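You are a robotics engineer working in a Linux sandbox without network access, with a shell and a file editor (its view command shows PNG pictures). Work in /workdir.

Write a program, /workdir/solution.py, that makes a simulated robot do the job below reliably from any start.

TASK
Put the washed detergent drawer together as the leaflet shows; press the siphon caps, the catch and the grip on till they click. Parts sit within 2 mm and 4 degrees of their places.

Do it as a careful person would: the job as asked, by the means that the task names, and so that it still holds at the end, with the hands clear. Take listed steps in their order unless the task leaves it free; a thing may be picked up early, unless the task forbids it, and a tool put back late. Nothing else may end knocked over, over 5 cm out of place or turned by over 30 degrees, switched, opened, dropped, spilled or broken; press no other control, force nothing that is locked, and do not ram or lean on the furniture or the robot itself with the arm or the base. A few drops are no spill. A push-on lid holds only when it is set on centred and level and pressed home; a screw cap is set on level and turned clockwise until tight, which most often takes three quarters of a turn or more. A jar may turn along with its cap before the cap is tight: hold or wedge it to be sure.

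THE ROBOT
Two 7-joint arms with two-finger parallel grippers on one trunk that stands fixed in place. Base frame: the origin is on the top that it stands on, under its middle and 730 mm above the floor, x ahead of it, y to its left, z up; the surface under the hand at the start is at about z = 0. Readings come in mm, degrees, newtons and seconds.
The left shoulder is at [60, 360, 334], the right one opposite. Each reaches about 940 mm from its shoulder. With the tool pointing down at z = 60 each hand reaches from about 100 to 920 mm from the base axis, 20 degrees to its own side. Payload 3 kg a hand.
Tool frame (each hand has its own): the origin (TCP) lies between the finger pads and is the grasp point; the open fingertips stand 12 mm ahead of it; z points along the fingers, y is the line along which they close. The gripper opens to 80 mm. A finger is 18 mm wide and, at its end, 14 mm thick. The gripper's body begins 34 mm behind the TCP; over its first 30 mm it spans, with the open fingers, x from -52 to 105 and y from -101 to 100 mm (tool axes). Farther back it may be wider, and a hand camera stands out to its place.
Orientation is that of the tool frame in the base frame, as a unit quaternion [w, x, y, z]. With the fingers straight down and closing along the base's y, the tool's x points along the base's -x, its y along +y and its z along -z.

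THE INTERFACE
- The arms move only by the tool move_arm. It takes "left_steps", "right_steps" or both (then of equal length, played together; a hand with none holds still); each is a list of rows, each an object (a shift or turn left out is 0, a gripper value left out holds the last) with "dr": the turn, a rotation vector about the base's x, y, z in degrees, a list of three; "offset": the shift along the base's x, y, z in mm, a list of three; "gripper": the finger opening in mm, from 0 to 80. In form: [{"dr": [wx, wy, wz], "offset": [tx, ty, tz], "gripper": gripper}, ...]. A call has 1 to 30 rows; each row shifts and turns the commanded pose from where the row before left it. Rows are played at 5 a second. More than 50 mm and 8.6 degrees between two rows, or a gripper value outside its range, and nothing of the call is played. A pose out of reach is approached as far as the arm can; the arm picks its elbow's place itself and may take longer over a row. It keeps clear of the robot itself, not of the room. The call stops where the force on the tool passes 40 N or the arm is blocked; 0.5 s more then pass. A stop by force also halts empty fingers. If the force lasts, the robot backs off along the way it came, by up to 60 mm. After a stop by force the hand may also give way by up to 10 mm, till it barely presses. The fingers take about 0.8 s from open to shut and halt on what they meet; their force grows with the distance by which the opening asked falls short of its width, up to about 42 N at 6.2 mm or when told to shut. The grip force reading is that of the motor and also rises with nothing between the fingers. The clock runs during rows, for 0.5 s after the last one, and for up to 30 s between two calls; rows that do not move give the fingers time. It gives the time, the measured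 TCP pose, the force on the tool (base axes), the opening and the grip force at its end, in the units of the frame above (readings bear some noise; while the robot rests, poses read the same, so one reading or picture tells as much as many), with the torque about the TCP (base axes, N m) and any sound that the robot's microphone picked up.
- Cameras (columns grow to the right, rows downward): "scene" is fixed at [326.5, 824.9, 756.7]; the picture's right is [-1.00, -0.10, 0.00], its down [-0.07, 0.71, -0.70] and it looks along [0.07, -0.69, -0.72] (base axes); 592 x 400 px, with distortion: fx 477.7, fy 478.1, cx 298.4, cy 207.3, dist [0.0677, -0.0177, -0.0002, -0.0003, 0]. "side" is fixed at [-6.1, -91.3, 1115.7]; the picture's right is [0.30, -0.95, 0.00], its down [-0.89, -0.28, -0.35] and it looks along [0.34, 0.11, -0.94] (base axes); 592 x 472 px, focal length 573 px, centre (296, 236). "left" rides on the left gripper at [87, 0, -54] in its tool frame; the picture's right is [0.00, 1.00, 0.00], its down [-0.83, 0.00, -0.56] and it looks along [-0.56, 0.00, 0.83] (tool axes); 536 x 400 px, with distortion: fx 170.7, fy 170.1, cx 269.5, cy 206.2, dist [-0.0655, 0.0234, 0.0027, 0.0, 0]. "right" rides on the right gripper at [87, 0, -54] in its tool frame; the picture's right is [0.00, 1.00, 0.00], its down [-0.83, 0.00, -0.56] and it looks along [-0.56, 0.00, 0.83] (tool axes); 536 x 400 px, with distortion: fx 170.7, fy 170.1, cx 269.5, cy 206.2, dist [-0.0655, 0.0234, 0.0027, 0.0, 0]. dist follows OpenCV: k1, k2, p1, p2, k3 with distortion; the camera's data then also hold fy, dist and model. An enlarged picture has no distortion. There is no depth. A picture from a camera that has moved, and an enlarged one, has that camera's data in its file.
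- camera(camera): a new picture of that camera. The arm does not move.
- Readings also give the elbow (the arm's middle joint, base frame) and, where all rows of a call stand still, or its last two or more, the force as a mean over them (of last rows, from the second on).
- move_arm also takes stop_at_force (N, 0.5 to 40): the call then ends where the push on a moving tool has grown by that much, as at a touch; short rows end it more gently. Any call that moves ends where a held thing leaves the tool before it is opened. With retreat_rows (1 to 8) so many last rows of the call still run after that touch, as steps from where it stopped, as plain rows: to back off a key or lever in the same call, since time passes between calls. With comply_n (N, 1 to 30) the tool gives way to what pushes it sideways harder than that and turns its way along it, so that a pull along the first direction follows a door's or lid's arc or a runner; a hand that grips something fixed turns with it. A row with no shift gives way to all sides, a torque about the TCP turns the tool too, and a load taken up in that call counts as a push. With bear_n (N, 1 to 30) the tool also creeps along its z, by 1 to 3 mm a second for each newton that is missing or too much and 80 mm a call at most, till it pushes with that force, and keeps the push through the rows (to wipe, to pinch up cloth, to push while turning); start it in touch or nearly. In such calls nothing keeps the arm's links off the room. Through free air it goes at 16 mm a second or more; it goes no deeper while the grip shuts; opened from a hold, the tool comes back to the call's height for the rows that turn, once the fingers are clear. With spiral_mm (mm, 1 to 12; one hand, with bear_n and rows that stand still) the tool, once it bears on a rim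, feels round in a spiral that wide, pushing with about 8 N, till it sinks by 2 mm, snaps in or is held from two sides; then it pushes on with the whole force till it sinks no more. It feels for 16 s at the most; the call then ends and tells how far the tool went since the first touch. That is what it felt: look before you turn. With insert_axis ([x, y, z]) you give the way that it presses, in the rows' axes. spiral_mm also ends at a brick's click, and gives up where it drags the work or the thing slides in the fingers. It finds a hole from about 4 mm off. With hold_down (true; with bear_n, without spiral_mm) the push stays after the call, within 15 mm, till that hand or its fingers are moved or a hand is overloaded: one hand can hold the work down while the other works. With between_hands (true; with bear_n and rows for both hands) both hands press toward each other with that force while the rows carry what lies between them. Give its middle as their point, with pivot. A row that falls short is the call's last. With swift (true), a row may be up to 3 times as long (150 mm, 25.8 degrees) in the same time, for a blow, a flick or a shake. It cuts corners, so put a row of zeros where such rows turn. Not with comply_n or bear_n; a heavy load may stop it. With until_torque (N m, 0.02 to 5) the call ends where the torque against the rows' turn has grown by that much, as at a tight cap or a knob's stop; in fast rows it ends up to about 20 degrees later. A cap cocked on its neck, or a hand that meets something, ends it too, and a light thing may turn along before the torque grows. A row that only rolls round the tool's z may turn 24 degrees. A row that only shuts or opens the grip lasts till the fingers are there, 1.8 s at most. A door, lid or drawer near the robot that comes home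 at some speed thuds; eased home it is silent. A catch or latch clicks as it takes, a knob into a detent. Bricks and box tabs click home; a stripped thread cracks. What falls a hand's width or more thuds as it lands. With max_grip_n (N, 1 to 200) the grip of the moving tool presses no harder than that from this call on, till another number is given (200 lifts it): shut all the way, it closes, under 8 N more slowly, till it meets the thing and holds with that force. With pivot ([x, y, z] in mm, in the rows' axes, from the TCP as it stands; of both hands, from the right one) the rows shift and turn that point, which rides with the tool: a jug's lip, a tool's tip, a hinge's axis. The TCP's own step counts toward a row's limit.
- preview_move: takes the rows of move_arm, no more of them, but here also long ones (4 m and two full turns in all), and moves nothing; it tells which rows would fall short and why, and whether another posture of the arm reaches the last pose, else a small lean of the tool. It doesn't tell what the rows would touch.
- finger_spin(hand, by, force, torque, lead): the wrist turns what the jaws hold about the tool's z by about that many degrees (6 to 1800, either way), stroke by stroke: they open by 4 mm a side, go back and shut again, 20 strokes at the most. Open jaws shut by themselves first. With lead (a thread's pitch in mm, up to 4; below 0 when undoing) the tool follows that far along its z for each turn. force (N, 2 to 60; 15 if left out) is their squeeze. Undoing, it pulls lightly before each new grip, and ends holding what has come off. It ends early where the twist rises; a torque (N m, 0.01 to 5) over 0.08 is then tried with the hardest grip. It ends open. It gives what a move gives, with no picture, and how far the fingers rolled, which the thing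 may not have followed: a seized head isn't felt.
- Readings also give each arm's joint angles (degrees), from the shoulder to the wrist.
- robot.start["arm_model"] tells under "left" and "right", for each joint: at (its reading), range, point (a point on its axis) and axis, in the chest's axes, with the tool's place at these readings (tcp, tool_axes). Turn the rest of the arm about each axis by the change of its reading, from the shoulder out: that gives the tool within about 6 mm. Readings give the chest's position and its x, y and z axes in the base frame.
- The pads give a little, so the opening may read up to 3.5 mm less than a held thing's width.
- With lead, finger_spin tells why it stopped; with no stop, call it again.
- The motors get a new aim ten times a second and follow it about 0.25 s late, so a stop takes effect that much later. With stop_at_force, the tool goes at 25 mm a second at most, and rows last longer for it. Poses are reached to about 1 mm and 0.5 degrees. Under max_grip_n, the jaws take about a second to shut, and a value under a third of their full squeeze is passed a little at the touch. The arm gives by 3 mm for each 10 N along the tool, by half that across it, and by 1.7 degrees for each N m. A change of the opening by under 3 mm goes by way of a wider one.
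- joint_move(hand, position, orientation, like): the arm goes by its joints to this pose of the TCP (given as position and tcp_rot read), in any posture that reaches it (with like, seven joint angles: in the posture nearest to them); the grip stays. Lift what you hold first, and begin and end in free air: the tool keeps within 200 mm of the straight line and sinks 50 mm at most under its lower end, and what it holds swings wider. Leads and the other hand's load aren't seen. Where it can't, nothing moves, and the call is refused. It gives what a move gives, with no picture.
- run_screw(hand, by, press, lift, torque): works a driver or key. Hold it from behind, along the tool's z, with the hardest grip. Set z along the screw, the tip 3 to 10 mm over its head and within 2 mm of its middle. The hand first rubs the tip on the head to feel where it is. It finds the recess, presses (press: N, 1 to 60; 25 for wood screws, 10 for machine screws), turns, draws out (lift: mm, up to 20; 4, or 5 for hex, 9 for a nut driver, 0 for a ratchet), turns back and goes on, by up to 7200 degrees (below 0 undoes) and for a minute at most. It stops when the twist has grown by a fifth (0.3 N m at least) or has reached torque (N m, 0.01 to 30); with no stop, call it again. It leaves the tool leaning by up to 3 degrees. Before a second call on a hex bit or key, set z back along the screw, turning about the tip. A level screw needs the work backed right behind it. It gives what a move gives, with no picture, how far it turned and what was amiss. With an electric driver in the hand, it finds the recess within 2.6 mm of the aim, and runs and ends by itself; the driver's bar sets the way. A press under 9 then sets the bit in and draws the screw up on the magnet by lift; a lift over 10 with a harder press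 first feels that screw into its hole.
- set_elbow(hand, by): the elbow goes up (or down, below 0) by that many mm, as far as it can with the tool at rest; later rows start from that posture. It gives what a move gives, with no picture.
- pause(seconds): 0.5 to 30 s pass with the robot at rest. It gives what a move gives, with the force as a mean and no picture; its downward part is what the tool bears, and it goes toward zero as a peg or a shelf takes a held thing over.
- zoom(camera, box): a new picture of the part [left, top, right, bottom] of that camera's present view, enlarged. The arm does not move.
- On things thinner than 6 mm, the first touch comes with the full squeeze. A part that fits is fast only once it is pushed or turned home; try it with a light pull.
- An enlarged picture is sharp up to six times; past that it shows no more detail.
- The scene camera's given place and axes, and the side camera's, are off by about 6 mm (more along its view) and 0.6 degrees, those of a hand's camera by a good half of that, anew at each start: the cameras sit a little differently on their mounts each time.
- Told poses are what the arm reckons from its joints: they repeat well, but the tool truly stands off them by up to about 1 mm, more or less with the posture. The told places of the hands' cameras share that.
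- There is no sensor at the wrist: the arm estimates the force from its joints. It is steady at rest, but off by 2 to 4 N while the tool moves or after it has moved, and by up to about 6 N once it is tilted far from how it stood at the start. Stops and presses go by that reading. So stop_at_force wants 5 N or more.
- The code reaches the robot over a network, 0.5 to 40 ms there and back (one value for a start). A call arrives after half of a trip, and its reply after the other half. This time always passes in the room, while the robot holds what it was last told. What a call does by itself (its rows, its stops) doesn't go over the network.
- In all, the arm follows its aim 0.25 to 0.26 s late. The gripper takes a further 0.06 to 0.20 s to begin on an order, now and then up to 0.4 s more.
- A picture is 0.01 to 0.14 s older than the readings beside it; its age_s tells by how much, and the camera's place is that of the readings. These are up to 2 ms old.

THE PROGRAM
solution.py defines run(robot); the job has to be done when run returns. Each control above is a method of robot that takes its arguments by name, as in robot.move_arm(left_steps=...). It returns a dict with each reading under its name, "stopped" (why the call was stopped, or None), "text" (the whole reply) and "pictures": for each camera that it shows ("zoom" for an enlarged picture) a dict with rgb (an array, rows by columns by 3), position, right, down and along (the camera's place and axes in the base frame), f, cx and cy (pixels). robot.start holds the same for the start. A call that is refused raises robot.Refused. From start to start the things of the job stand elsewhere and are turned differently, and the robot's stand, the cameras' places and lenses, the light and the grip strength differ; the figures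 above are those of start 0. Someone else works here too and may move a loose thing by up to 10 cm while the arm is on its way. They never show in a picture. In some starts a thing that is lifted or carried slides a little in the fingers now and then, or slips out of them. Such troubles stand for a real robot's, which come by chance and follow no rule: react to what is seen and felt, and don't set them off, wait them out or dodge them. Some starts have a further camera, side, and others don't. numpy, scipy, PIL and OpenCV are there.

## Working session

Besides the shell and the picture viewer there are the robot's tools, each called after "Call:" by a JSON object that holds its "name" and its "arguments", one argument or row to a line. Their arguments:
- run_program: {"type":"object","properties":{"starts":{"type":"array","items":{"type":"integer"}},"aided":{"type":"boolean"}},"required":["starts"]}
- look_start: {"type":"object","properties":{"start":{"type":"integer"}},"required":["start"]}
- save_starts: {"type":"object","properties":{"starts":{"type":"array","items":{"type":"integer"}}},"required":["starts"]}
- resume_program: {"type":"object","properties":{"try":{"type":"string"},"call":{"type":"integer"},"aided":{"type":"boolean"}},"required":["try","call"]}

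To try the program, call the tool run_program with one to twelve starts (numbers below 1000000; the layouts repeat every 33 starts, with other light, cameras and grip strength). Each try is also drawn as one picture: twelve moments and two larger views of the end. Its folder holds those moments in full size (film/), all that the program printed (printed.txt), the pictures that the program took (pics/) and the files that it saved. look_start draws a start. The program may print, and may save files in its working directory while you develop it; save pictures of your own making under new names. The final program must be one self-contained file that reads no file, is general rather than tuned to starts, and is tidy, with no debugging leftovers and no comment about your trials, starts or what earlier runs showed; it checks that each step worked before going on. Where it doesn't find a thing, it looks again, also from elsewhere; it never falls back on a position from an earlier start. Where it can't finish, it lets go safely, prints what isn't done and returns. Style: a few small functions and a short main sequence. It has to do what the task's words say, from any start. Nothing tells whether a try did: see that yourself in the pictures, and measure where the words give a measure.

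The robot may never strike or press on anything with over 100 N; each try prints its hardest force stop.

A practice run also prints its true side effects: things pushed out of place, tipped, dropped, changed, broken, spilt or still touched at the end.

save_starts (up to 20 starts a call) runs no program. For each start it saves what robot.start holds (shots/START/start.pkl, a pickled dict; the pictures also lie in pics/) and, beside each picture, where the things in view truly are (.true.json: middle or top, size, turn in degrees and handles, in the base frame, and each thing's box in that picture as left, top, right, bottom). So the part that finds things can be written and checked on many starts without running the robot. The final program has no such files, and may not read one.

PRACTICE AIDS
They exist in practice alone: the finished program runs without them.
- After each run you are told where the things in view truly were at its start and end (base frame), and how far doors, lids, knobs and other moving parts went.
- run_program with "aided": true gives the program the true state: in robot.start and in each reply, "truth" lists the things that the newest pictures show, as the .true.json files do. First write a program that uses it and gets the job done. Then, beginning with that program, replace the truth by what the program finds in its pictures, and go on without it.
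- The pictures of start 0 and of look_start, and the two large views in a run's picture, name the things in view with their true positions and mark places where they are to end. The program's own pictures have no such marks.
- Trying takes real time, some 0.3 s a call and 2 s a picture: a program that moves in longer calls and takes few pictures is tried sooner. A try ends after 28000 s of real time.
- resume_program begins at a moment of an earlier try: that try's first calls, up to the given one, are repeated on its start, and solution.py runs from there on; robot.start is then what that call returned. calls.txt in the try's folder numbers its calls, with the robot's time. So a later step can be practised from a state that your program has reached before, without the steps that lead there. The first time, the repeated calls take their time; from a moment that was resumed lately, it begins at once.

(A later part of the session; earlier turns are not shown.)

```bash
cd /workdir; cat src/h_handling.py
```

```text
# ---------------------------------------------------------------- handling the things

def approach(arm, goal, distances, back=UP):
    """Goes to a pose by stages, each of which makes up for the lag of the one before."""
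    with arm.attempt(goal):
        for distance in distances:
            stage = shift(*back * distance) @ goal
            arm.check(arm.slide(stage, 5, stop_at_force=12), stage, 3)


def grab(arm, joints, grasp):
    """Takes a last look at the thing from this posture, and closes the fingers on it."""
    bench, thing = arm.bench, grasp.thing
    arm.go(joints)
    guess = bench.poses[thing]
    views, reaches = [arm.picture(bench.corners(thing))], (8, 3, 1.5, 1)
    pose, match = (fit(thing, guess, views, bench.things(thing), (2, 2, 2, 1, 1, 1), reaches) if arm.other.load
                   else fit_at_rest(bench, thing, guess, views, reaches))
    if match < FAIR_MATCH:
        raise Failed(f'the {thing.name} is not where it was')
    bench.note(thing, pose)
    goal = pose @ inv(grasp.pose)
    arm.open(grasp.opening())
    try:
        approach(arm, goal, (30, 12, 0), -goal[:3, Z])
        arm.open(0)
        if not max(1, grasp.width - 4) < arm.opening < grasp.width + 2.5:
            arm.mishaps.append(goal)
            raise Failed(f'the fingers missed the {thing.name}')
    except Failed:
        release(arm, grasp.opening())
        raise
    arm.load = replace(grasp, pose=inv(arm.tool) @ pose)


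def release(arm, width=None):
    arm.load = None
    arm.open(width or arm.opening + RELEASE_SLACK)
    arm.play(arm.rows(arm.tool @ shift(z=-HOVER), 15) + [{'gripper': 80}])


def pick(arm, joints, grasp):
    grab(arm, joints, grasp)
    height = lift_height(arm.bench, arm.held, arm.bench.poses[arm.held]) + 25
    arm.slide(shift(z=height) @ arm.tool, 10)


def set_down(arm, joints, pose):
    arm.go(joints)
    arm.slide(shift(z=-4) @ pose @ inv(arm.load.pose), 2, stop_at_force=6)
    release(arm)


def sweep(arm, joints, start, move, thing):
    bench = arm.bench
    arm.go(joints)
    arm.load.tries += 1
    arm.load.pose = inv(arm.tool) @ fit_in_hand(arm, [arm.picture(bench.corners(arm.held))])[0]
    try:
        approach(arm, start @ inv(arm.load.pose), (20, 8, 0))
        arm.slide(move @ arm.tool, 4, stop_at_force=10)
        bench.note(thing, move @ bench.poses[thing])
    finally:
        arm.slide(shift(z=HOVER) @ arm.tool, 10)
    locate(bench, thing)


def fit_in_hand(arm, views):
    """The pose of the held thing, which may have slid or turned between the fingers, and how well it matches."""
    results = []
    for sag, pivot in ((0, 0), (10, 0), (0, -8), (0, 8), (18, 0), (0, -18), (0, 18)):
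        guess = shift(z=-sag) @ arm.tool @ turn(Y, pivot) @ arm.load.pose
        results.append(fit(arm.held, guess, views, arm.bench.things(arm.held), (3, 2, 5, 0.7, 3, 0.7),
                           (14, 6, 2.5, 1.5, 1), arm.tool))
        if results[-1][1] > SURE_MATCH:
            break
    return max(results, key=itemgetter(1))


def hand_over(arm, joints, grasp, other_joints):
    bench, thing, views = arm.bench, arm.held, []
    arm.go(joints)
    arm.load.tries += 1
    while len(views) < 2:
        views.append(look_at(bench.corners(thing), [arm.other], views))
    bench.note(thing, fit_in_hand(arm, views)[0])
    grab(arm.other, other_joints, grasp)
    release(arm)


def drag_body(arm, joints, grasp, move):
    try:
        grab(arm, joints, grasp)
        arm.slide(move @ arm.tool, 4, stop_at_force=20)
        release(arm)
    finally:
        locate(arm.bench, BODY)


def see_body(arm):
    """The drawer body's pose as this hand's camera sees it from where it is."""
    bench = arm.bench
    view = arm.picture(bench.corners(BODY))
    pose, match = fit_at_rest(bench, BODY, bench.poses[BODY], [view], (10, 4, 2, 1.5))
    if match < GOOD_MATCH:
        locate(bench, BODY)
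        raise Failed('the drawer body is not where it was')
    bench.note(BODY, pose)
    return pose


def aim(arm, seat):
    """Measures the held thing and the drawer body together; gives the tool pose that has the thing in its seat."""
    bench, grasp, thing = arm.bench, arm.load, arm.held
    own, aside = arm.picture(bench.corners(thing)), None
    held, match = fit_in_hand(arm, [own])
    if thing.plate or grasp.tries > 1 or match < GOOD_MATCH:        # a hand's own camera sees a plate only edge on
        with suppress(NoWay):
            aside, body_from_aside = look_at(bench.corners(thing), [arm.other], [own]), see_body(arm.other)
        arm.other.go(arm.REST)
    body = see_body(arm)
    if aside:
        aside.tool = body @ inv(body_from_aside) @ aside.tool
        held, match = fit_in_hand(arm, [own, aside])
    if match < FAIR_MATCH:
        raise Failed(f'the {thing.name} is not held as it should be')
    grasp.pose = inv(own.tool) @ held
    return body @ seat @ inv(grasp.pose)


def feel_around(arm, radius):
    """Bears down lightly while the held thing circles and twists a little, so that it finds its way in."""
    phase = np.linspace(0, 1, 30)
    swell = np.minimum(phase / 0.9, (1 - phase) / 0.1)
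    path = np.column_stack([radius * swell * np.cos(20 * phase), radius * swell * np.sin(20 * phase),
                            radius / 3 * np.sin(10 * np.pi * phase)])
    rows = [{'offset': [x, y, 0], 'dr': [0, 0, twist]} for x, y, twist in np.diff(path, axis=0).tolist()]
    arm.play(rows, bear_n=6, insert_axis=[0, 0, -1])


def press_home(arm, home, depth):
    """Lowers the held thing into a seat of this depth, till the tool is at its home pose or the thing clicks."""
    thing, clicks = arm.held, arm.bench.clicks

    def left():
        return (arm.tool - home)[Z, 3]

    near = max(depth / 7, 4.5 if thing.clicks else 2.2)
    for radius in (0, 1.5) if thing.plate else (0, 2, 3, 4):
        if radius:
            feel_around(arm, radius)
        arm.slide(shift(z=-left() - 6) @ arm.tool, 2, stop_at_force=8)
        if left() < near and arm.bench.clicks == clicks:
            arm.slide(shift(z=-16) @ arm.tool, 1, stop_at_force=35 if thing.clicks else 14)
        if arm.bench.clicks > clicks or left() < near and not thing.clicks:
            return
    if left() > near:
        raise Failed(f'the {thing.name} did not go in')


def looks_seated(bench, thing):
    views, corners = [], thing.shape.bounds
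    for _ in range(4):
        with suppress(Failed):
            views.append(look_at(bench.corners(thing), bench.arms, views))
            see_body(views[-1].arm)
            seat = bench.poses[thing]
            pose, match = fit(thing, seat, views[-1:], bench.things(thing), (0.5, 0.5, 3, 1, 1, 0.5), (6, 2.5, 1.5))
            if match > GOOD_MATCH and abs(carry(pose, corners) - carry(seat, corners)).max() < (1 if thing.clicks else 2):
                return True
    return False


def insert(arm, joints, seat):
    bench, thing, clicks = arm.bench, arm.held, arm.bench.clicks
    arm.go(joints)
    arm.load.tries += 1
    home, depth = aim(arm, seat), lift_height(bench, thing, bench.poses[BODY] @ seat)
    try:
        approach(arm, home, depth + np.array([13, 4, -3]))
        press_home(arm, home, depth)
    except Failed:
        arm.slide(shift(z=depth + 25 - (arm.tool - home)[Z, 3]) @ arm.tool, 5)
        raise
    release(arm)
    bench.note(thing, bench.poses[BODY] @ seat)
    bench.fitted.append(thing)
    if not (thing.clicks and bench.clicks > clicks or looks_seated(bench, thing)):
        bench.fitted.remove(thing)
        raise Failed(f'the {thing.name} does not sit right')


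def next_move(bench, thing):
    """What to do next to get the thing into its seat."""
    for arm in bench.arms:
        if arm.load:
            onward = planners(bench, thing) if arm.held is thing else [via_sweep(bench, thing)]
            for planner in chain(onward, anywhere(bench, arm.held)):
                if action := planner(arm, arm.load)[1]:
                    return action
            raise Failed(f'there is no place for the {arm.held.name}')
    if not can_seat(bench, [thing], 9):
        to_do = STEPS[STEPS.index(thing):]
        if action := plan_drag(bench, lambda: can_seat(bench, to_do, 7)) or plan_drag(bench, lambda: can_seat(bench, [thing], 7)):
            return action
    locate(bench, thing)
    action = (plan_pick(bench, thing, planners(bench, thing))
              or plan_clearing(bench, thing)
              or plan_pick(bench, thing, planners(bench, thing), tight=True)
              or plan_raking(bench, thing)
              or plan_drag(bench, lambda: plan_pick(bench, thing, [via_seat]))
              or plan_pick(bench, thing, anywhere(bench, thing), tight=True)
              or plan_drag(bench, lambda: plan_pick(bench, thing, anywhere(bench, thing), tight=True)))
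    if not action:
        raise Failed(f'no hand gets at the {thing.name} or its seat')
    return action


def assemble(bench, thing):
    troubles = [f'the {thing.name} could not be brought to its seat']
    for _ in range(25):
        try:
            next_move(bench, thing)()
        except Failed as why:
            troubles.append(str(why))
            if troubles.count(str(why)) > 5:
                break
            if isinstance(why, Blocked):
                survey(bench)
                spot(bench, [part for part in STEPS if part not in bench.fitted + [thing] + [arm.held for arm in bench.arms]])
                locate(bench, BODY)
        if thing in bench.fitted:
            return
    raise Failed(troubles[-1])


def withdraw(bench):
    """Sets down what is still held, and takes the hands away."""
    for arm in bench.arms:
        with suppress(Failed):
            if arm.load and (action := via_table(bench, arm.held, False, 181)(arm, arm.load)[1]):
                action()
    for arm in bench.arms:
        with suppress(Failed):
            arm.go(arm.REST)


def run(robot):
    bench = Bench(robot)
    try:
        take_stock(bench)
        for thing in STEPS:
            assemble(bench, thing)
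    except (Failed, robot.Refused) as why:
        print(f'Stopped: {why}. Not fitted:', ', '.join(thing.name for thing in STEPS if thing not in bench.fitted))
    withdraw(bench)
```

```bash
cd /workdir; cat src/e_vision.py src/f_finding.py
```

```text
# ---------------------------------------------------------------- seeing

# Ranges of lightness, of red over blue and of green, each in per cent (logarithmic) against the table's colour.
COLOURS = {'table': [(-60, 40), (-12, 11), (-5, 4)], 'white': [(-10, 130), (17, 48), (-3, 9)],
           'pale': [(22, 120), (-14, 9), (-3, 7)], 'grey': [(-110, 42), (7, 44), (-4, 7)],
           'black': [(-130, 12), (13, 34), (-4, 5)], 'wood': [(-90, 60), (55, 108), (0, 15)],
           'yellow': [(-110, 70), (85, 190), (17, 60)], 'teal': [(-140, 50), (-60, 40), (14, 42)],
           'blue': [(-120, 60), (-100, -19), (-10, 7)], 'green': [(-110, 70), (2, 48), (22, 70)],
           'red': [(-130, 50), (55, 170), (-60, -15)]}
SHADES = np.array([[1 / 3, 1 / 3, 1 / 3], [1, 0, -1], [-1 / 2, 1, -1 / 2]]).T * 100


def camera_pose(picture):
    pose = shift(*picture['position'])
    pose[:3, :3] = Rotation.from_matrix(np.column_stack([picture[k] for k in ('right', 'down', 'along')])).as_matrix()
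    return pose


def lens_of(picture):
    return np.array([[picture['f'], 0, picture['cx'] - 0.5],
                     [0, picture.get('fy', picture['f']), picture['cy'] - 0.5], [0, 0, 1]])


class View:
    """A picture from a hand's camera."""

    def __init__(self, arm, picture):
        self.arm, self.lens = arm, lens_of(picture)
        self.tool = camera_pose(picture) @ inv(arm.told_mount)
        self.robot = np.vstack([placed(np.eye(4), MAST)] + [each.outline(each.joints) for each in arm.bench.arms])
        self.rgb = picture['rgb']
        if 'dist' in picture:
            self.rgb = cv2.undistort(self.rgb, self.lens, np.array(picture['dist'], float))
        self.tones = np.log(cv2.GaussianBlur(self.rgb.astype(np.float32), (0, 0), 0.7) + 12)
        self.size = np.array(self.rgb.shape[1::-1])

    @property
    def camera(self):
        return self.tool @ self.arm.mount

    def pixels(self, points):
        rays = carry(self.lens @ inv(self.camera)[:3], points)
        return rays[..., :2] / rays[..., 2:].clip(1, None)

    def sample(self, image, points):
        pixels = self.pixels(points).astype(np.float32)
        return cv2.remap(image, pixels, None, cv2.INTER_LINEAR, borderMode=cv2.BORDER_REPLICATE)

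    def shows(self, points, screens):
        inside = (abs(self.pixels(points) - self.size / 2) < self.size / 2 - 4).all(1)
        inside[inside] = ~screened(points[inside], self.camera[:3, 3], np.vstack([self.robot, screens]))
        return inside

    @cached_property
    def shades(self):
        """Lightness, red over blue and green of each pixel, against the blue table around it."""
        shades = (self.tones @ SHADES).astype(np.float32)
        table = abs(shades[..., 1] - np.percentile(shades[..., 1], 10) - 2) < 10
        shades -= np.median(shades[table], 0)
        nearby = cv2.GaussianBlur(np.dstack([shades * table[..., None], table]), (0, 0), 45)
        return shades - nearby[..., :3] / (nearby[..., 3:] + 0.03)

    def likeness(self, colours):
        ranges = [np.transpose(COLOURS[colour]) for colour in colours]
        depths = [(np.minimum(self.shades - low, high - self.shades) / (16, 5, 4)).min(2) for low, high in ranges]
        return (0.5 + np.max(depths, 0)).clip(0, 1)

    def clear_part(self, screens, area):
        """For each pixel, whether it looks down into the area, past the robot and the screens."""
        columns, rows = self.size // 5
        pixels = box(np.linspace(0, self.size[0], columns), np.linspace(0, self.size[1], rows), (1,))
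        rays, eye = pixels @ (self.camera[:3, :3] @ inv(self.lens)).T, self.camera[:3, 3]
        points = eye + rays * (14 - eye[Z]) / rays[:, Z:].clip(None, -0.1)
        clear = self.shows(points, screens) & ((area[0] < points[:, :2]) & (points[:, :2] < area[1])).all(1)
        return cv2.resize(clear.reshape(columns, rows).T.astype(np.float32), self.size) > 0.99


def grid(area, height, spacing=5):
    return np.mgrid[area[0][X]:area[1][X]:spacing, area[0][Y]:area[1][Y]:spacing, height:height + 1].T[0].astype(float)


def colour_vote(colours, views, screens, area):
    """A function that tells for points what share of the views shows one of these colours there."""
    clear = [view.clear_part(grown(screens, 6), area) for view in views]
    maps = [np.dstack([view.likeness(colours) * part, part]).astype(np.float32) for view, part in zip(views, clear)]

    def vote(points):
        total = sum(view.sample(image, points) for view, image in zip(views, maps))
        return (total[..., 0] + 0.1) / (total[..., 1] + 0.5)
    return vote


def candidates(thing, vote, area, rests):
    """A few distinct poses at which the thing would fill a patch of its colour, each with its merit."""
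    random, shape = np.random.default_rng(0), thing.shape
    inside, around = shape.probes(random)

    def merit(poses):
        filled, spilt = ((vote(p @ poses[:, :3, :3].swapaxes(1, 2) + poses[:, None, :3, 3]) ** 2).mean(1) for p in (inside, around))
        return filled - spilt

    found = []
    for rest in rests:
        middle = carry(rest, shape.middle)
        places = grid(area, middle[Z])
        odds = vote(places).ravel().astype(float) ** 5
        spots = np.column_stack([random.choice(places.reshape(-1, 3), 3000, p=odds / odds.sum())[:, :2], random.uniform(0, 360, 3000)])
        for keep, scatter in ((100, 0.2), (50, 0.12), (25, 0.08), (12, 0.05), (8, 0.03), (6, 0.02), (6, 0.01), (3, 0)):
            poses = turn(Z, spots[:, 2])
            poses[:, :2, 3], poses[:, Z, 3] = spots[:, :2], middle[Z]
            poses = poses @ shift(*-middle) @ rest
            merits, best = merit(poses), []
            for i in np.argsort(-merits):
                if len(best) < keep and (norm(spots[best, :2] - spots[i, :2], axis=1) > 3 * shape.size.max() / (keep + 5)).all():
                    best.append(i)
            jitter = random.normal(0, scatter, (800 // len(best), len(best), 3)) * (shape.size.max() / 2, shape.size.max() / 2, 200)
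            jitter[0] = 0
            spots = (spots[best] + jitter).reshape(-1, 3)
        found += zip(merits[best], poses[best])
    return sorted(found, key=COST, reverse=True)


STRIDES = np.arange(-24, 25)


def edge_evidence(thing, pose, view, screens, reach):
    eye = view.camera[:3, 3]
    points, ways = thing.shape.edges(carry(inv(pose), eye))
    points, ways = carry(pose, points), ways @ pose[:3, :3].T
    shown = view.shows(points, screens)
    if not shown.any():
        return np.zeros((0, 6)), np.zeros((0, len(STRIDES)))
    points, ways = points[shown], ways[shown]
    across = unit(np.cross(ways, points - eye))
    stride = np.maximum(reach / STRIDES[-1], 0.4 * (points - eye) @ view.camera[:3, Z] / view.lens[0, 0])[:, None]
    lines = points[:, None] + (across * stride)[:, None] * STRIDES[:, None]
    tones = np.mean([view.sample(view.tones, lines + (k * ways * stride)[:, None]) for k in (-6, -3, 0, 3, 6)], 0)
    slope = (gaussian_filter1d(tones, 1, axis=1, order=1, mode='nearest') ** 2).sum(2)
    peaks = (slope == maximum_filter1d(slope, 3)) * 1.4 * slope / (slope + 2 * gaussian_filter1d(slope, 8) + 0.02 ** 2)
    return np.hstack([across, np.radians(np.cross(points - pose[:3, 3], across))]) / stride, peaks


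def fit(thing, guess, views, screens, leeway, reaches=(16, 6, 2.5, 1.5), axes=np.eye(4)):
    """The pose at which the thing's edges best match the views, and how well (0 to 1). The leeway is how far the
    guess may be off along and about the axes; each round looks as far as its reach to both sides of every edge."""
    pose, random, frame = guess, np.random.default_rng(0), np.kron(np.eye(2), axes[:3, :3]) / leeway
    prior = frame @ frame.T
    for reach in reaches:
        effect, peaks = map(np.vstack, zip(*[edge_evidence(thing, pose, view, screens, reach) for view in views]))
        if len(peaks) < 20:
            return guess, 0
        rarity = dot(effect @ inv(effect.T @ effect / len(effect) + 20 * prior), effect)
        rarity /= rarity.sum()          # the few edges that fix a direction count as much as the many that fix another
        spread = gaussian_filter1d(peaks, 2, axis=1) * 5 * rarity
        spread[:, [0, -1]] = 0
        drift, step = step_between(guess, pose), np.zeros(6)
        scatter = inv(effect.T @ effect / len(effect) / 6 ** 2 + prior)
        for _ in range(8):
            steps = random.multivariate_normal(step, scatter, 400)
            places = (effect @ steps.T + len(STRIDES) / 2).astype(int).clip(0, len(STRIDES) - 1)
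            merit = np.take_along_axis(spread, places, 1).sum(0) - 0.005 * norm((steps + drift) @ frame, axis=1) ** 2
            best = steps[merit.argsort()[-30:]]
            step, scatter = best.mean(0), np.cov(best.T) * 1.2
        step = best[-1]
        for width in (2, 2, 2, 1.5, 1.5, 1.5):
            near = peaks * np.exp(-0.5 * ((STRIDES - (effect @ step)[:, None]) / width) ** 2)
            step = np.linalg.solve(effect.T @ (effect * dot(near, rarity)) + 0.1 * prior,
                                   effect.T @ (near * rarity) @ STRIDES - 0.1 * prior @ drift)
        pose = nudged(pose, step)
    weights = (unit(effect[:, :3]) @ turn(Z, np.arange(0, 180, 5))[:, :3, X].T) ** 4
    return pose, (near.max(1).mean() + (near.max(1) @ weights / weights.sum(0)).min()) / 2


# ---------------------------------------------------------------- finding the things

SURE_MATCH, GOOD_MATCH, FAIR_MATCH = 0.35, 0.27, 0.2


def survey(bench):
    """Takes fresh wide views of the whole table."""
    bench.views = []
    for arm, side in zip(bench.arms, (1, -1)):
        for x, y, yaw in ((330, 340, 0), (240, 130, 20), (400, 60, 50), (560, 330, 165)):
            tool = turn(Z, -side * yaw) @ DOWN @ turn(Y, 15)
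            tool = shift(*(x, side * y, 480) - (tool @ arm.mount)[:3, 3]) @ tool
            joints = arm.reach([tool], bench.obstacles())[1]
            if joints is not None and not arm.load:
                arm.go(joints)
                bench.views.append(arm.picture())


def measure_table(bench):
    everywhere = np.array([(-300, -1100), (1000, 1100)])
    places = grid(everywhere, 0, 10)
    table = colour_vote(['table'], bench.views, bench.things(), everywhere)(places) > 0.6
    xs, ys = places[0, table.sum(0) > 35, X], places[table.sum(1) > 25, 0, Y]
    bench.area = np.array([(xs.min(), ys.min()), (xs.max(), ys.max())])


def share_over(bench, support, points):
    if support not in bench.poses:
        return 0
    return (abs(carry(inv(bench.poses[support]), points) - support.shape.middle) < support.shape.size / 2)[:, :2].all(1).mean()


def fit_at_rest(bench, thing, guess, views, reaches):
    """Fits a thing that lies flat on the table or the rack, or else is propped up somehow."""
    points = carry(guess, thing.shape.marks[:, 0])
    on_rack, in_body = (share_over(bench, support, points) * (thing in STEPS) for support in (RACK, BODY))
    laid, slip, level = thing.shape.laid(guess, 6 * round(on_rack)), max(3, reaches[0] / 2), (guess, 0)
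    if in_body < 0.3:
        level = fit(thing, laid, views, bench.screens(thing, laid), (slip, slip, slip / 5, 0.4, 0.4, 6), reaches)
    if thing not in STEPS or level[1] > SURE_MATCH and on_rack in (0, 1) and tilt_of(laid) < 1:
        return level
    if on_rack or in_body or gap(placed(laid[None], thing.shape.blocks), bench.things(thing)) < 5:
        start = max(guess, thing.shape.lowered(guess, 6 * on_rack), key=lambda pose: pose[Z, 3])
        propped = fit(thing, start, views, bench.things(thing), (slip, slip, 3, 5, 5, 6), reaches)
        return propped if propped[1] > 1.1 * level[1] else level
    return level


def variants(thing, pose):
    """The poses that a rough look may have taken for this one."""
    undersides = thing.shape.undersides[:None if thing in STEPS else 1]
    poses = [pose @ flip for flip in thing.shape.lookalikes]
    return [p for p in poses if (undersides @ p[Z, :3]).min() < -0.8] or [pose]


def best_variant(bench, thing, pose, views, reaches):
    results = [fit_at_rest(bench, thing, variant, views, reaches) for variant in variants(thing, pose)]
    return max(results, key=lambda result: result[1] * credit(result[0]))


def credit(pose):
    return 1 if tilt_of(pose) < 20 else 0.85


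def search(bench, thing, fallen):
    """Rough poses of the thing in the wide views, likeliest first."""
    rests, found = {}, []
    for pose in [np.eye(4), turn(X, 90), turn(Y, 90), turn(X, 150)][:None if fallen else 1]:
        rest = thing.shape.laid(pose)
        rests.setdefault(round(carry(rest, thing.shape.corners)[:, Z].max() / 8), rest)
    whole = [thing] + bench.fitted * (thing is BODY)
    vote = colour_vote({part.colour for part in whole}, bench.views, bench.things(RACK, *whole), bench.area)
    options = candidates(thing, vote, bench.area, rests.values())
    for merit, guess in options[:5]:
        if merit >= 0.4 * abs(options[0][0]):
            pose, match = best_variant(bench, thing, guess, bench.views, (max(16, thing.shape.size.max() / 5), 16))
            found.append((-merit * match, pose))
    return [pose for _, pose in sorted(found, key=COST)]


def look_at(points, arms, used=(), wide=False):
    """A view of the corners of a box, from another side than the used views."""
    options = [(cost, joints, arm) for arm in arms for cost, joints in islice(arm.viewpoints(points, used), 0, 20, 5)]
    for _, joints, arm in sorted(options, key=COST):
        with suppress(NoWay):
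            arm.go(joints)
            return arm.picture(None if wide else points)
    raise NoWay('no camera gets a view')


def inspect(bench, thing, guess):
    """Looks closely where the thing is supposed to be, till it is clear how it lies. Tells whether it is there."""
    views, pose, reaches = [], guess, (max(16, thing.shape.size.max() / 6), 16, 6, 2.5, 1.5)
    while len(views) < 4:
        views.append(look_at(carry(pose, thing.shape.bounds), bench.free_arms(), views))
        options = variants(thing, best_variant(bench, thing, pose, views[-1:], reaches)[0])
        matches = np.array([[fit_at_rest(bench, thing, p, [view], (6, 2.5, 1.5))[1] for view in views] for p in options])
        totals = matches.sum(1) * [credit(p) for p in options]
        pose, best, rivals = options[totals.argmax()], matches[totals.argmax()], np.sort(totals)[:-1]
        if best[-1] > GOOD_MATCH and totals.max() - rivals.max(initial=GOOD_MATCH) > 0.12:
            break
        if best.max() < GOOD_MATCH:
            pose = guess
            if len(views) >= 2:
                return False
    bench.note(thing, max(pose, thing.shape.lowered(pose, 6 * int(share_over(bench, RACK, carry(pose, thing.shape.corners)) * (thing in STEPS))), key=lambda p: p[Z, 3]))
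    bench.rough.discard(thing)
    return True


def calibrate(arm):
    """Finds how the camera truly sits on the hand, from views of the drawer body from three sides.
    Tells whether the views agree."""
    bench, views = arm.bench, []
    while len(views) < 3:
        views.append(look_at(bench.corners(BODY), [arm], views))
    fits = [fit(BODY, bench.poses[BODY], [view], bench.things(BODY), (8, 8, 5, 0.6, 0.6, 4)) for view in views]
    if min(match for _, match in fits) < GOOD_MATCH:
        return False
    seen = [carry(inv(view.camera) @ pose, BODY.shape.bounds) for view, (pose, _) in zip(views, fits)]

    def unpack(x):
        return arm.told_mount @ nudged(np.eye(4), x[:6]), shift(*x[6:8]) @ turn(Z, x[8])

    def misfit(x):
        mount, body = unpack(x)
        errors = [carry(view.tool @ mount, corners) - carry(body, BODY.shape.bounds) for view, corners in zip(views, seen)]
        return np.append(errors, x[:6] / (4, 4, 4, 0.5, 0.5, 0.5))

    body = fits[0][0]
    best = least_squares(misfit, [*np.zeros(6), *body[:2, 3], np.degrees(np.arctan2(body[Y, X], body[X, X]))])
    if abs(best.fun).max() > 3:
        return False
    arm.mount, bench.poses[BODY] = unpack(best.x)
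    bench.rough.discard(BODY)
    return True


def look_around(bench, pose):
    """Takes fresh wide views of the table around a pose."""
    bench.views = []
    while len(bench.views) < 4:
        region = box((-110, 110), (-110, 110), (0, 40)) + [*pose[:2, 3], 0]
        bench.views.append(look_at(region, bench.free_arms(), bench.views, wide=True))


def locate(bench, thing):
    """Finds the thing exactly: where it was last seen, or else around there, or else anywhere on the table."""
    if inspect(bench, thing, bench.poses[thing]):
        return
    for look in (partial(look_around, pose=bench.poses[thing]), survey):
        look(bench)
        if any(inspect(bench, thing, guess) for guess in search(bench, thing, thing in STEPS)[:4]):
            return
    raise Failed(f'the {thing.name} was not found')


def spot(bench, things):
    """Notes roughly where these things are in the wide views."""
    for thing in things:
        for _ in range(3):
            if poses := search(bench, thing, thing is LONG):
                bench.note(thing, poses[0])
                bench.rough.add(thing)
                break
            survey(bench)
        else:
            raise Failed(f'the {thing.name} was not found')


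def take_stock(bench):
    for arm in bench.arms:
        arm.slide(shift(-40, 0, 60) @ arm.tool, 40)
    survey(bench)
    measure_table(bench)
    spot(bench, (LEAFLET, BODY))
    for arm in reversed(bench.arms):
        if not any(calibrate(arm) or locate(bench, BODY) for _ in range(4)):
            raise Failed('the drawer body could not be measured')
    bench.note(LEAFLET, fit_at_rest(bench, LEAFLET, bench.poses[LEAFLET], bench.views, (16, 8))[0])
    spot(bench, (RACK, GREEN_CAP, BLUE_CAP, SHORT, GATE, COVER, CATCH, PANEL, GRIP, LONG))
    inspect(bench, RACK, bench.poses[RACK])
```

```bash
cd /workdir; cat src/x_debug.py src/y_chaos.py ed.py lg.sh rl.py t_plan.py t_nr2.py; ls runs | tail -30
```

```text
# ================================================================ practice only
import pickle, sys, time, traceback, re
np.set_printoptions(suppress=True, precision=1, linewidth=200)
_D = dict(views=[], fits=[], marks=[]); _LOG = open('log.txt', 'w'); _B = []
def _log(*a):
    print('%4d %5.0f' % (_D.get('n', 0), _B[0].readings['t'] if _B else 0), *a, file=_LOG, flush=True)
def _p(pose): return f"{pose[:3,3]} yaw {np.degrees(np.arctan2(pose[1,0],pose[0,0])):.1f} tilt {np.degrees(np.arccos(min(1,abs(pose[2,2])))):.1f}"
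class _Robot:
    def __init__(s, r): s.r = r; s.start = r.start; s.Refused = r.Refused; s.seen = {}
    def __getattr__(s, name):
        def f(**k):
            _D['n'] = _D.get('n', 0) + 1; who = sys._getframe(1)
            while who.f_code.co_name in ('call', 'play', 'slide', 'open', 'swing'): who = who.f_back
            try: r = getattr(s.r, name)(**k)
            except s.Refused as e: _log('REFUSED', name, e); raise
            for t in r.get('truth') or []:
                key = t['name'], tuple(t['centre']), t['yaw'], t['tilt']
                if key not in s.seen: s.seen[key] = 1; _log('   truth', *key)
            if name in ('move_arm', 'joint_move', 'pause'):
                h = k.get('hand') or ('left' if 'left_steps' in k else 'right'); rows = k.get(h + '_steps', [])
                extra = [l for l in r['text'].splitlines() if l.strip() and not re.match(r'(t:|left_|right_|chest|truth|left joints|right joints)', l)]
                _log('  ', who.f_code.co_name, h[0], name[:5], len(rows) or '', np.sum([x.get('offset', [0, 0, 0]) for x in rows], 0) if rows else '',
                     {a: b for a, b in k.items() if a not in ('hand', 'position', 'orientation', 'like', h + '_steps')} or '', '->', r[h + '_position'], 'F', r[h + '_ft_force'], 'w', r[h + '_grip_width'], ' '.join(extra)[:260])
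            return r
        return f
_view = View.__init__
def _init(s, arm, picture):
    _view(s, arm, picture); s.index = len(_D['views']); _B[:] = [arm.bench]
    _D['views'].append(dict(jpg=cv2.imencode('.jpg', s.rgb, [1, 96, cv2.IMWRITE_JPEG_SAMPLING_FACTOR, cv2.IMWRITE_JPEG_SAMPLING_FACTOR_444])[1], lens=s.lens, tool=s.tool, robot=s.robot, arm=arm.name, mount=arm.mount, n=_D['n'], wide='dist' in picture,
                            poses={t.name: p for t, p in arm.bench.poses.items()}))
View.__init__ = _init
_fit = fit
def fit(thing, guess, views, screens, *a, **k):
    pose, match = _fit(thing, guess, views, screens, *a, **k)
    if len(views) == 1:
        _log('   fit', len(_D['fits']), 'view', views[0].index, thing.name, 'match %.2f' % match, 'moved', step_between(guess, pose), _p(pose))
        _D['fits'].append(dict(view=views[0].index, thing=thing.name, guess=guess, pose=pose, match=match, screens=screens, a=a, k=k))
    return pose, match
def _traced(name):
    f = globals()[name]
    def g(*a, **k):
        label = ' '.join([name] + [x.name for x in a if isinstance(x, (Thing, Arm))]); _log('>', label); t = time.process_time()
        if _B:
            b = _B[0]; _D['marks'].append(dict(label=label, n=_D['n'], poses={t.name: p for t, p in b.poses.items()}, fitted=[t.name for t in b.fitted], area=b.area, views=[v.index for v in b.views],
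                readings={k: v for k, v in b.readings.items() if k.startswith(('left', 'right'))}, arms=[(x.mount, x.load and (x.held.name, x.load.pose, x.load.width, x.load.unsteadiness, x.load.slack, x.load.tries), x.bias) for x in b.arms]))
        try: out = f(*a, **k)
        except Failed as e:
            _log('< FAILED', label, ':', e)
            if not hasattr(e, 'told'):
                e.told = 1; _D[str(e)] = _D.get(str(e), 0) + 1
                if _D[str(e)] < 4: print(_D['n'], e)
            raise
        if name == 'press_home': _log('   left over', step_between(a[1], a[0].tool))
        _log('<', label, 'cpu %.0f' % (time.process_time() - t), _p(out[0]) if name == 'search' and out else out if isinstance(out, (bool, float, np.bool_)) else ''); return out
    globals()[name] = g
for _n in 'survey look_around search inspect calibrate next_move pick insert looks_seated assemble hand_over set_down drag_body press_home aim'.split():
    if _n in globals(): _traced(_n)
_run = run
def run(robot):
    t = time.time()
    try: _run(_Robot(robot))
    except Exception: print(traceback.format_exc()[-500:]); _log(traceback.format_exc())
    finally:
        _D['start'] = robot.start; pickle.dump(_D, open('log.pkl', 'wb')); print('real %.0f cpu %.0f' % (time.time() - t, time.process_time()))


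# ================================================================ practice only: drop things on purpose
_dropped, _pick, _assemble = {}, pick, assemble
def pick(arm, joints, grasp):
    _pick(arm, joints, grasp); th = grasp.thing; b = arm.bench
    rnd = np.random.default_rng(int(abs(b.robot.start['left_position'][0]) * 10 + b.robot.start['pictures']['left']['f'] * 100) + STEPS.index(th))
    if th in _dropped or rnd.uniform() > (0.7 if th.plate else 0.5): return
    _dropped[th] = 1
    way = carry(turn(Z, rnd.uniform(-60, 60)), unit((b.poses[BODY] - arm.tool)[:3, 3] * (1, 1, 0))) * 22 + (0, 0, rnd.uniform(0, 20))
    way = way if gap(arm.hand(np.array([shift(*way * k) @ arm.tool for k in (1, 2, 3, 4)])), b.obstacles(th)).min() > 5 else UP * 15
    rows = [{'offset': way.tolist(), 'dr': rnd.normal(0, 2, 3).clip(-4, 4).tolist()} for k in range(4)]; rows[rnd.integers(1, 3)]['gripper'] = min(80, grasp.width + 14)
    arm.load = None; arm.play(rows); _log('CHAOS', th.name); arm.open(80)
    b.note(th, th.shape.lowered(arm.tool @ grasp.pose)); raise Failed('chaos ' + th.name)
def assemble(bench, thing):
    try: _assemble(bench, thing)
    except Failed as e:
        print('GAVE UP', thing.name); withdraw(bench)
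        if thing is PANEL: raise
import re
def sub(f,a,b,n=1):
    f='/workdir/src/'+[x for x in __import__('os').listdir('/workdir/src') if x.startswith(f+'_')][0]
    s=open(f).read(); assert a in s,(f,a); open(f,'w').write(s.replace(a,b,n))
def redef(f,name,new):
    """replace a def (top level or method) by new text"""
    f='/workdir/src/'+[x for x in __import__('os').listdir('/workdir/src') if x.startswith(f+'_')][0]
    L=open(f).read().split('\n'); i=[k for k,l in enumerate(L) if re.match(r' {0,4}def %s\('%name,l)]; assert len(i)==1,(name,i); i=i[0]
    ind=len(L[i])-len(L[i].lstrip()); j=i+1
    while j<len(L) and (not L[j].strip() or len(L[j])-len(L[j].lstrip())>ind): j+=1
    while not L[j-1].strip(): j-=1
    if not new:
        while j<len(L)-1 and not L[j].strip(): j+=1
    L[i:j]=new.strip('\n').split('\n') if new else []; open(f,'w').write('\n'.join(L))
#!/bin/sh
# lg.sh START from to [pattern to drop]
f=$(ls -d /workdir/runs/*_start$1 | tail -1)/log.txt
awk -v a=$2 -v b=$3 '$1>=a && $1<=b' $f | grep -v -E "${4:-XXXX}" | sed -e 's/stopped in row \([0-9]*\) ([a-z]* hand): the force on the tool changed.*/TOUCH r\1/' -e "s/'stop_at_force': /f/" -e 's/  */ /g' -e 's/move_ //' | cut -c1-${5:-190}
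"""run logs: python3 rl.py RUN cols scale f12 v7 ... (f = fit overlay, v = plain view, w = view with all believed poses); RUN:f12 for other runs"""
from ds import *
class Stub: pass
_C={}
def runlog(r):
    if r not in _C: _C[r]=pickle.load(open(glob.glob(f'/workdir/runs/*{r}/log.pkl' if 'start' in r else f'/workdir/runs/*_start{r}/log.pkl') and sorted(glob.glob(f'/workdir/runs/*{r}/log.pkl' if 'start' in r else f'/workdir/runs/*_start{r}/log.pkl'))[-1],'rb'))
    return _C[r]
def view(D,i):
    d=D['views'][i]; v=View.__new__(View); v.arm=Stub(); v.arm.mount=d['mount']; v.arm.name=d['arm']; v.lens,v.tool,v.robot=d['lens'],d['tool'],d['robot']
    v.rgb=cv2.imdecode(d['jpg'],1); v.tones=np.log(cv2.GaussianBlur(v.rgb.astype(np.float32),(0,0),0.7)+12); v.size=np.array(v.rgb.shape[1::-1]); v.poses={BY[k]:p for k,p in d['poses'].items()}; return v
def bench_at(D,k):
    m=D['marks'][k] if isinstance(k,int) else [m for m in D['marks'] if k in m['label']][-1]; r=R(); r.start=D['start']; b=Bench(r); b.readings.update(m['readings'])
    b.poses={BY[n]:p for n,p in m['poses'].items()}; b.fitted=[BY[n] for n in m['fitted']]; b.area=m['area']; b.views=[view(D,i) for i in m['views']]
    for a,(mt,ld,h) in zip(b.arms,m['arms']): a.mount,a.load,a.bias=mt,ld and Grasp(BY[ld[0]],*ld[1:]),h
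    for v in b.views: v.arm=b.arms[v.arm.name=='right']
    return b
def rundir(r): return sorted(glob.glob(f'/workdir/runs/*{r}' if 'start' in r else f'/workdir/runs/*_start{r}'))[-1]
def truth_at(r,n):
    import re
    T={}
    for l in open(rundir(r)+'/log.txt'):
        m=re.match(r' *(\d+) +\d+ +truth (.*) \((.*)\) (\S+) (\S+)',l)
        if m and int(m[1])<=n: T[m[2]]=(np.array(eval(m[3])),float(m[4]),float(m[5]))
    return T
if __name__=='__main__':
    ims=[]
    for a in sys.argv[4:]:
        r,a=a.split(':') if ':' in a else (sys.argv[1],a); D=runlog(r); i=int(a[1:])
        if a[0]=='f': f=D['fits'][i]; ims.append(draw(view(D,f['view']),[(BY[f['thing']],f['pose'])],1,f['screens'],f"{r} {a} {f['match']:.2f}"))
        else: v=view(D,i); ims.append(draw(v,v.poses.items() if a[0]=='w' else [],1,None,f'{r} {a}'))
    mont(ims,'pics/m.png',int(sys.argv[2]),float(sys.argv[3]))
from ds import *
import ds,tr
def world(n):
    r=R(); r.start=tr.start(n); b=Bench(r); T=true_poses(tr.truth(n))
    if RACK not in T: T[RACK]=shift(348,525)
    for th in T:
        if th not in (LONG,SHORT,GATE): T[th]=th.shape.lowered(T[th])
    b.rough=set(T)-{BODY,RACK}; b.poses=dict(T); b.area=T[RACK][:2,3]+[(-408,-1015),(432,365)]
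    for a in b.arms: setj(a,a.REST)
    return b,T
def setj(a,j):
    t=link_poses(a.shoulder,j)[-1]; a.bench.readings.update({a.name+'_joint angles':j*a.signs,a.name+'_position':t[:3,3],a.name+'_tcp_rot':np.roll(Rotation.from_matrix(t[:3,:3]).as_quat(),1)})
OUT=[]
def go(a,j):
    if not a.other.load: setj(a.other,a.REST)
    try: a.route(j)
    except Failed: OUT.append('NOROUTE')
    setj(a,j)
def pick(a,j,g):
    go(a,j); p=a.bench.poses.pop(g.thing); a.load=replace(g); a.bench.readings[a.name+'_grip_width']=g.width; OUT.append('%s%.0f'%(a.name[0],180-tilt_of(p@inv(g.pose))))
def drop(a,p): a.bench.poses[a.load.thing]=p; a.load=None; a.bench.readings[a.name+'_grip_width']=80
def insert(a,j,seat): go(a,j); a.bench.fitted.append(a.load.thing); drop(a,a.bench.poses[BODY]@seat)
def set_down(a,j,p): go(a,j); OUT.append('down(%s %.0f,%.0f t%.0f)'%(a.load.thing.name[-5:],*p[:2,3],tilt_of(p))); drop(a,a.load.thing.shape.laid(p))
def hand_over(a,j,g,k): go(a,j); go(a.other,k); a.other.load=replace(g); OUT.append('over(%.0f,%.0f)'%(inv(a.load.pose)[0,3],inv(g.pose)[0,3])); a.load=None
def drag_body(a,j,g,d): go(a,j); p=a.bench.poses[BODY]; OUT.append('drag%s'%step_between(p,d@p)[[0,1,5]].round()); a.bench.note(BODY,d@p)
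def sweep(a,j,s,m,t): go(a,j); a.load.tries+=1; OUT.append('sweep%s'%m[:2,3].round()); a.bench.poses[t]=m@a.bench.poses[t]
for f in (sweep,pick,insert,set_down,hand_over,drag_body): setattr(ds,f.__name__,f)
ds.locate=lambda b,t:b.rough.discard(t)
def simulate(b,steps):
    line=''
    for th in steps:
        OUT.clear()
        if th in b.poses:
            for k in range(10):
                if th in b.fitted: break
                try: ds.next_move(b,th)()
                except Failed as e: OUT.append('NONE'); break
        if th not in b.fitted: OUT.append('!'); b.poses[th]=b.poses[BODY]@th.seat; b.fitted.append(th); b.arms[0].load=b.arms[1].load=None
        line+=' | '+(th.name.split()[-1][:3]+' ' if len(OUT)>1 else '')+' '.join(OUT)
    return line
if __name__=='__main__':
  for n in map(int,sys.argv[1:]):
    b,T=world(n); t=time.time(); print(n,simulate(b,STEPS),'%.0fs'%(time.time()-t),flush=True)
"""offline plans; saves each routing problem to routes/N.pkl (routes themselves are not computed)"""
from t_plan import *
import t_plan
TT=[]; os.makedirs('routes',exist_ok=True)
def go(a,j):
    if not a.other.load: setj(a.other,a.REST)
    b=a.bench; TT.append(dict(poses={t.name:p for t,p in b.poses.items()},rough=[t.name for t in b.rough],arm=a.name,goal=j,readings={k:v for k,v in b.readings.items() if k.startswith(('left','right'))},loads=[x.load and (x.held.name,x.load.pose,x.load.width,0) for x in b.arms]))
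    setj(a,j)
t_plan.go=go
for n in map(int,sys.argv[1:]):
    TT.clear(); b,T=world(n); t=time.time(); print(n,simulate(b,STEPS),'%.0fs'%(time.time()-t),flush=True); pickle.dump(TT,open(f'routes/{n}.pkl','wb'))
010_start39
010_start40
010_start46
010_start47
011_start67
011_start68
011_start69
011_start70
011_start74
011_start76
011_start78
011_start84
011_start85
011_start86
011_start87
011_start92
012_probe70
013_probe50
014_start34
014_start44
014_start50
014_start52
014_start56
014_start63
014_start70
014_start74
014_start84
014_start86
014_start87
014_start92
```

```bash
cd /workdir; cat e4.py; cat e5.py e6.py | head -60; grep -h -E "would meet|fell short|REFUSED|blocked" runs/014*/log.txt | cut -c1-330 | head -50; grep -c "heard: pop" runs/01[014]*/log.txt
```

```text
from rl import *
np.set_printoptions(precision=0)
def pairs(a,j):
    L=link_poses(a.shoulder,j[None]); limbs=[*map(placed,L,LINK_BALLS),placed(L[-1],PALM)]; base=[placed(a.shoulder[None],FOOT)]+limbs[:4]
    return np.array([[gap(l,x,99)[0] for x in base[:4]] for l in limbs[4:]])
if __name__=='__main__':
  for r,ns in (('56',(139,144)),('70',(162,179)),('87',(85,155,178)),('92',(178,)),('63',(144,190,256))):
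    D=runlog('014_start'+r)
    for n in ns:
        k=[i for i,m in enumerate(D['marks']) if m['n']<=n][-1]; b=bench_at(D,k); a=b.arms[0]
        print(r,n,D['marks'][k]['n'],D['marks'][k]['label'],a.joints,a.tool[:3,3],a.clearance(a.joints[None],b.obstacles(a.held)),*pairs(a,a.joints))
  print(a.limits.T)
from rl import *
import re
np.set_printoptions(precision=0)
for r in ('56','63','86','87','50','84'):
    D=runlog('014_start'+r); stops=[int(l.split()[0]) for l in open(rundir(r)+'/log.txt') if 'would meet' in l]
    for k,m in enumerate(D['marks']):
        if m['n'] in stops:
            stops.remove(m['n']); b=bench_at(D,k); A,B=[a.outline(a.joints) for a in b.arms]
            g=np.array([gap(A[:,None],x[None],99) for x in B]); print(r,m['n'],'arms %.0f'%g.min(),np.unravel_index(g.argmin(),g.shape))
    # closest the arms were in any view
    out=[]
    for v in D['views']:
        R_=v['robot'][len(MAST):]; A,B=R_[:len(R_)//2],R_[len(R_)//2:]; out.append(gap(A[None],B,99)[0])
    print(r,'views',np.sort(out)[:6])
from rl import *
D=runlog('014_start44')
for k,m in enumerate(D['marks']):
    if 238<=m['n']<=253:
        b=bench_at(D,k); a=b.arms[1]; print(k,m['n'],m['label'],a.tool[:3,3],'tool lean %.0f'%(180-tilt_of(a.tool)),a.opening,a.load and ('%.0f'%(180-tilt_of(a.load.pose)),inv(a.load.pose)[:3,3]))
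        if m['label'].startswith('set_down'):
            for p in planners(b,GREEN_CAP):
                c,act=p(a,a.load); print(c,act and (act.func.__name__,tilt_of(act.args[2]) if act.func.__name__=='set_down' else ''))
  92   196 REFUSED joint_move it found no way there; nothing moved
  94   197 REFUSED joint_move it found no way there; nothing moved
  96   198 REFUSED joint_move it found no way there; nothing moved
  97   198 REFUSED joint_move it found no way there; nothing moved
  99   199 REFUSED joint_move it found no way there; nothing moved
 272   503 REFUSED joint_move it found no way there; nothing moved
 252   510 REFUSED joint_move it found no way there; nothing moved
 253   510 REFUSED joint_move it found no way there; nothing moved
 255   519 REFUSED joint_move it found no way there; nothing moved
 257   520 REFUSED joint_move it found no way there; nothing moved
 259   522 REFUSED joint_move it found no way there; nothing moved
 260   522 REFUSED joint_move it found no way there; nothing moved
 261   522 REFUSED joint_move it found no way there; nothing moved
 263   523 REFUSED joint_move it found no way there; nothing moved
 265   524 REFUSED joint_move it found no way there; nothing moved
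 266   524 REFUSED joint_move it found no way there; nothing moved
 268   526 REFUSED joint_move it found no way there; nothing moved
 270   527 REFUSED joint_move it found no way there; nothing moved
 271   527 REFUSED joint_move it found no way there; nothing moved
 272   527 REFUSED joint_move it found no way there; nothing moved
 274   528 REFUSED joint_move it found no way there; nothing moved
 276   529 REFUSED joint_move it found no way there; nothing moved
 277   529 REFUSED joint_move it found no way there; nothing moved
 279   530 REFUSED joint_move it found no way there; nothing moved
 281   531 REFUSED joint_move it found no way there; nothing moved
 282   531 REFUSED joint_move it found no way there; nothing moved
 283   531 REFUSED joint_move it found no way there; nothing moved
 284   531    go l move_ 2 [ -8.   17.2 -28.5]  -> [42.2, -120.7, 164.5] F [-0.9, -1.0, 0.5] w 79.9 left hand out of reach, approached as far as the arm can: row 1 (row 1: the arm would meet the robot's body; short by 17.0 mm and 3.0 degrees) head pan, tilt: [-11.5, 60.9]
 291   542 REFUSED joint_move it found no way there; nothing moved
 293   543 REFUSED joint_move it found no way there; nothing moved
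 294   543 REFUSED joint_move it found no way there; nothing moved
 296   544 REFUSED joint_move it found no way there; nothing moved
 298   547 REFUSED joint_move it found no way there; nothing moved
 299   547 REFUSED joint_move it found no way there; nothing moved
 301   549 REFUSED joint_move it found no way there; nothing moved
 304   550 REFUSED joint_move it found no way there; nothing moved
 305   550 REFUSED joint_move it found no way there; nothing moved
 306   550 REFUSED joint_move it found no way there; nothing moved
 307   550 REFUSED joint_move it found no way there; nothing moved
 309   551 REFUSED joint_move it found no way there; nothing moved
 311   552 REFUSED joint_move it found no way there; nothing moved
 312   552 REFUSED joint_move it found no way there; nothing moved
 314   553 REFUSED joint_move it found no way there; nothing moved
 316   554 REFUSED joint_move it found no way there; nothing moved
 317   554 REFUSED joint_move it found no way there; nothing moved
 318   554 REFUSED joint_move it found no way there; nothing moved
 320   554 REFUSED joint_move it found no way there; nothing moved
 322   555 REFUSED joint_move it found no way there; nothing moved
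 323   555 REFUSED joint_move it found no way there; nothing moved
 325   556 REFUSED joint_move it found no way there; nothing moved
runs/010_start25/log.txt:0
runs/010_start34/log.txt:0
runs/010_start39/log.txt:0
runs/010_start40/log.txt:0
runs/010_start46/log.txt:0
runs/010_start47/log.txt:0
runs/011_start67/log.txt:0
runs/011_start68/log.txt:0
runs/011_start69/log.txt:0
runs/011_start70/log.txt:0
runs/011_start74/log.txt:0
runs/011_start76/log.txt:0
runs/011_start78/log.txt:0
runs/011_start84/log.txt:0
runs/011_start85/log.txt:0
runs/011_start86/log.txt:0
runs/011_start87/log.txt:0
runs/011_start92/log.txt:0
runs/014_start34/log.txt:0
runs/014_start44/log.txt:0
runs/014_start50/log.txt:0
runs/014_start52/log.txt:0
runs/014_start56/log.txt:0
runs/014_start63/log.txt:0
runs/014_start70/log.txt:0
runs/014_start74/log.txt:0
runs/014_start84/log.txt:0
runs/014_start86/log.txt:0
runs/014_start87/log.txt:1
runs/014_start92/log.txt:0
```

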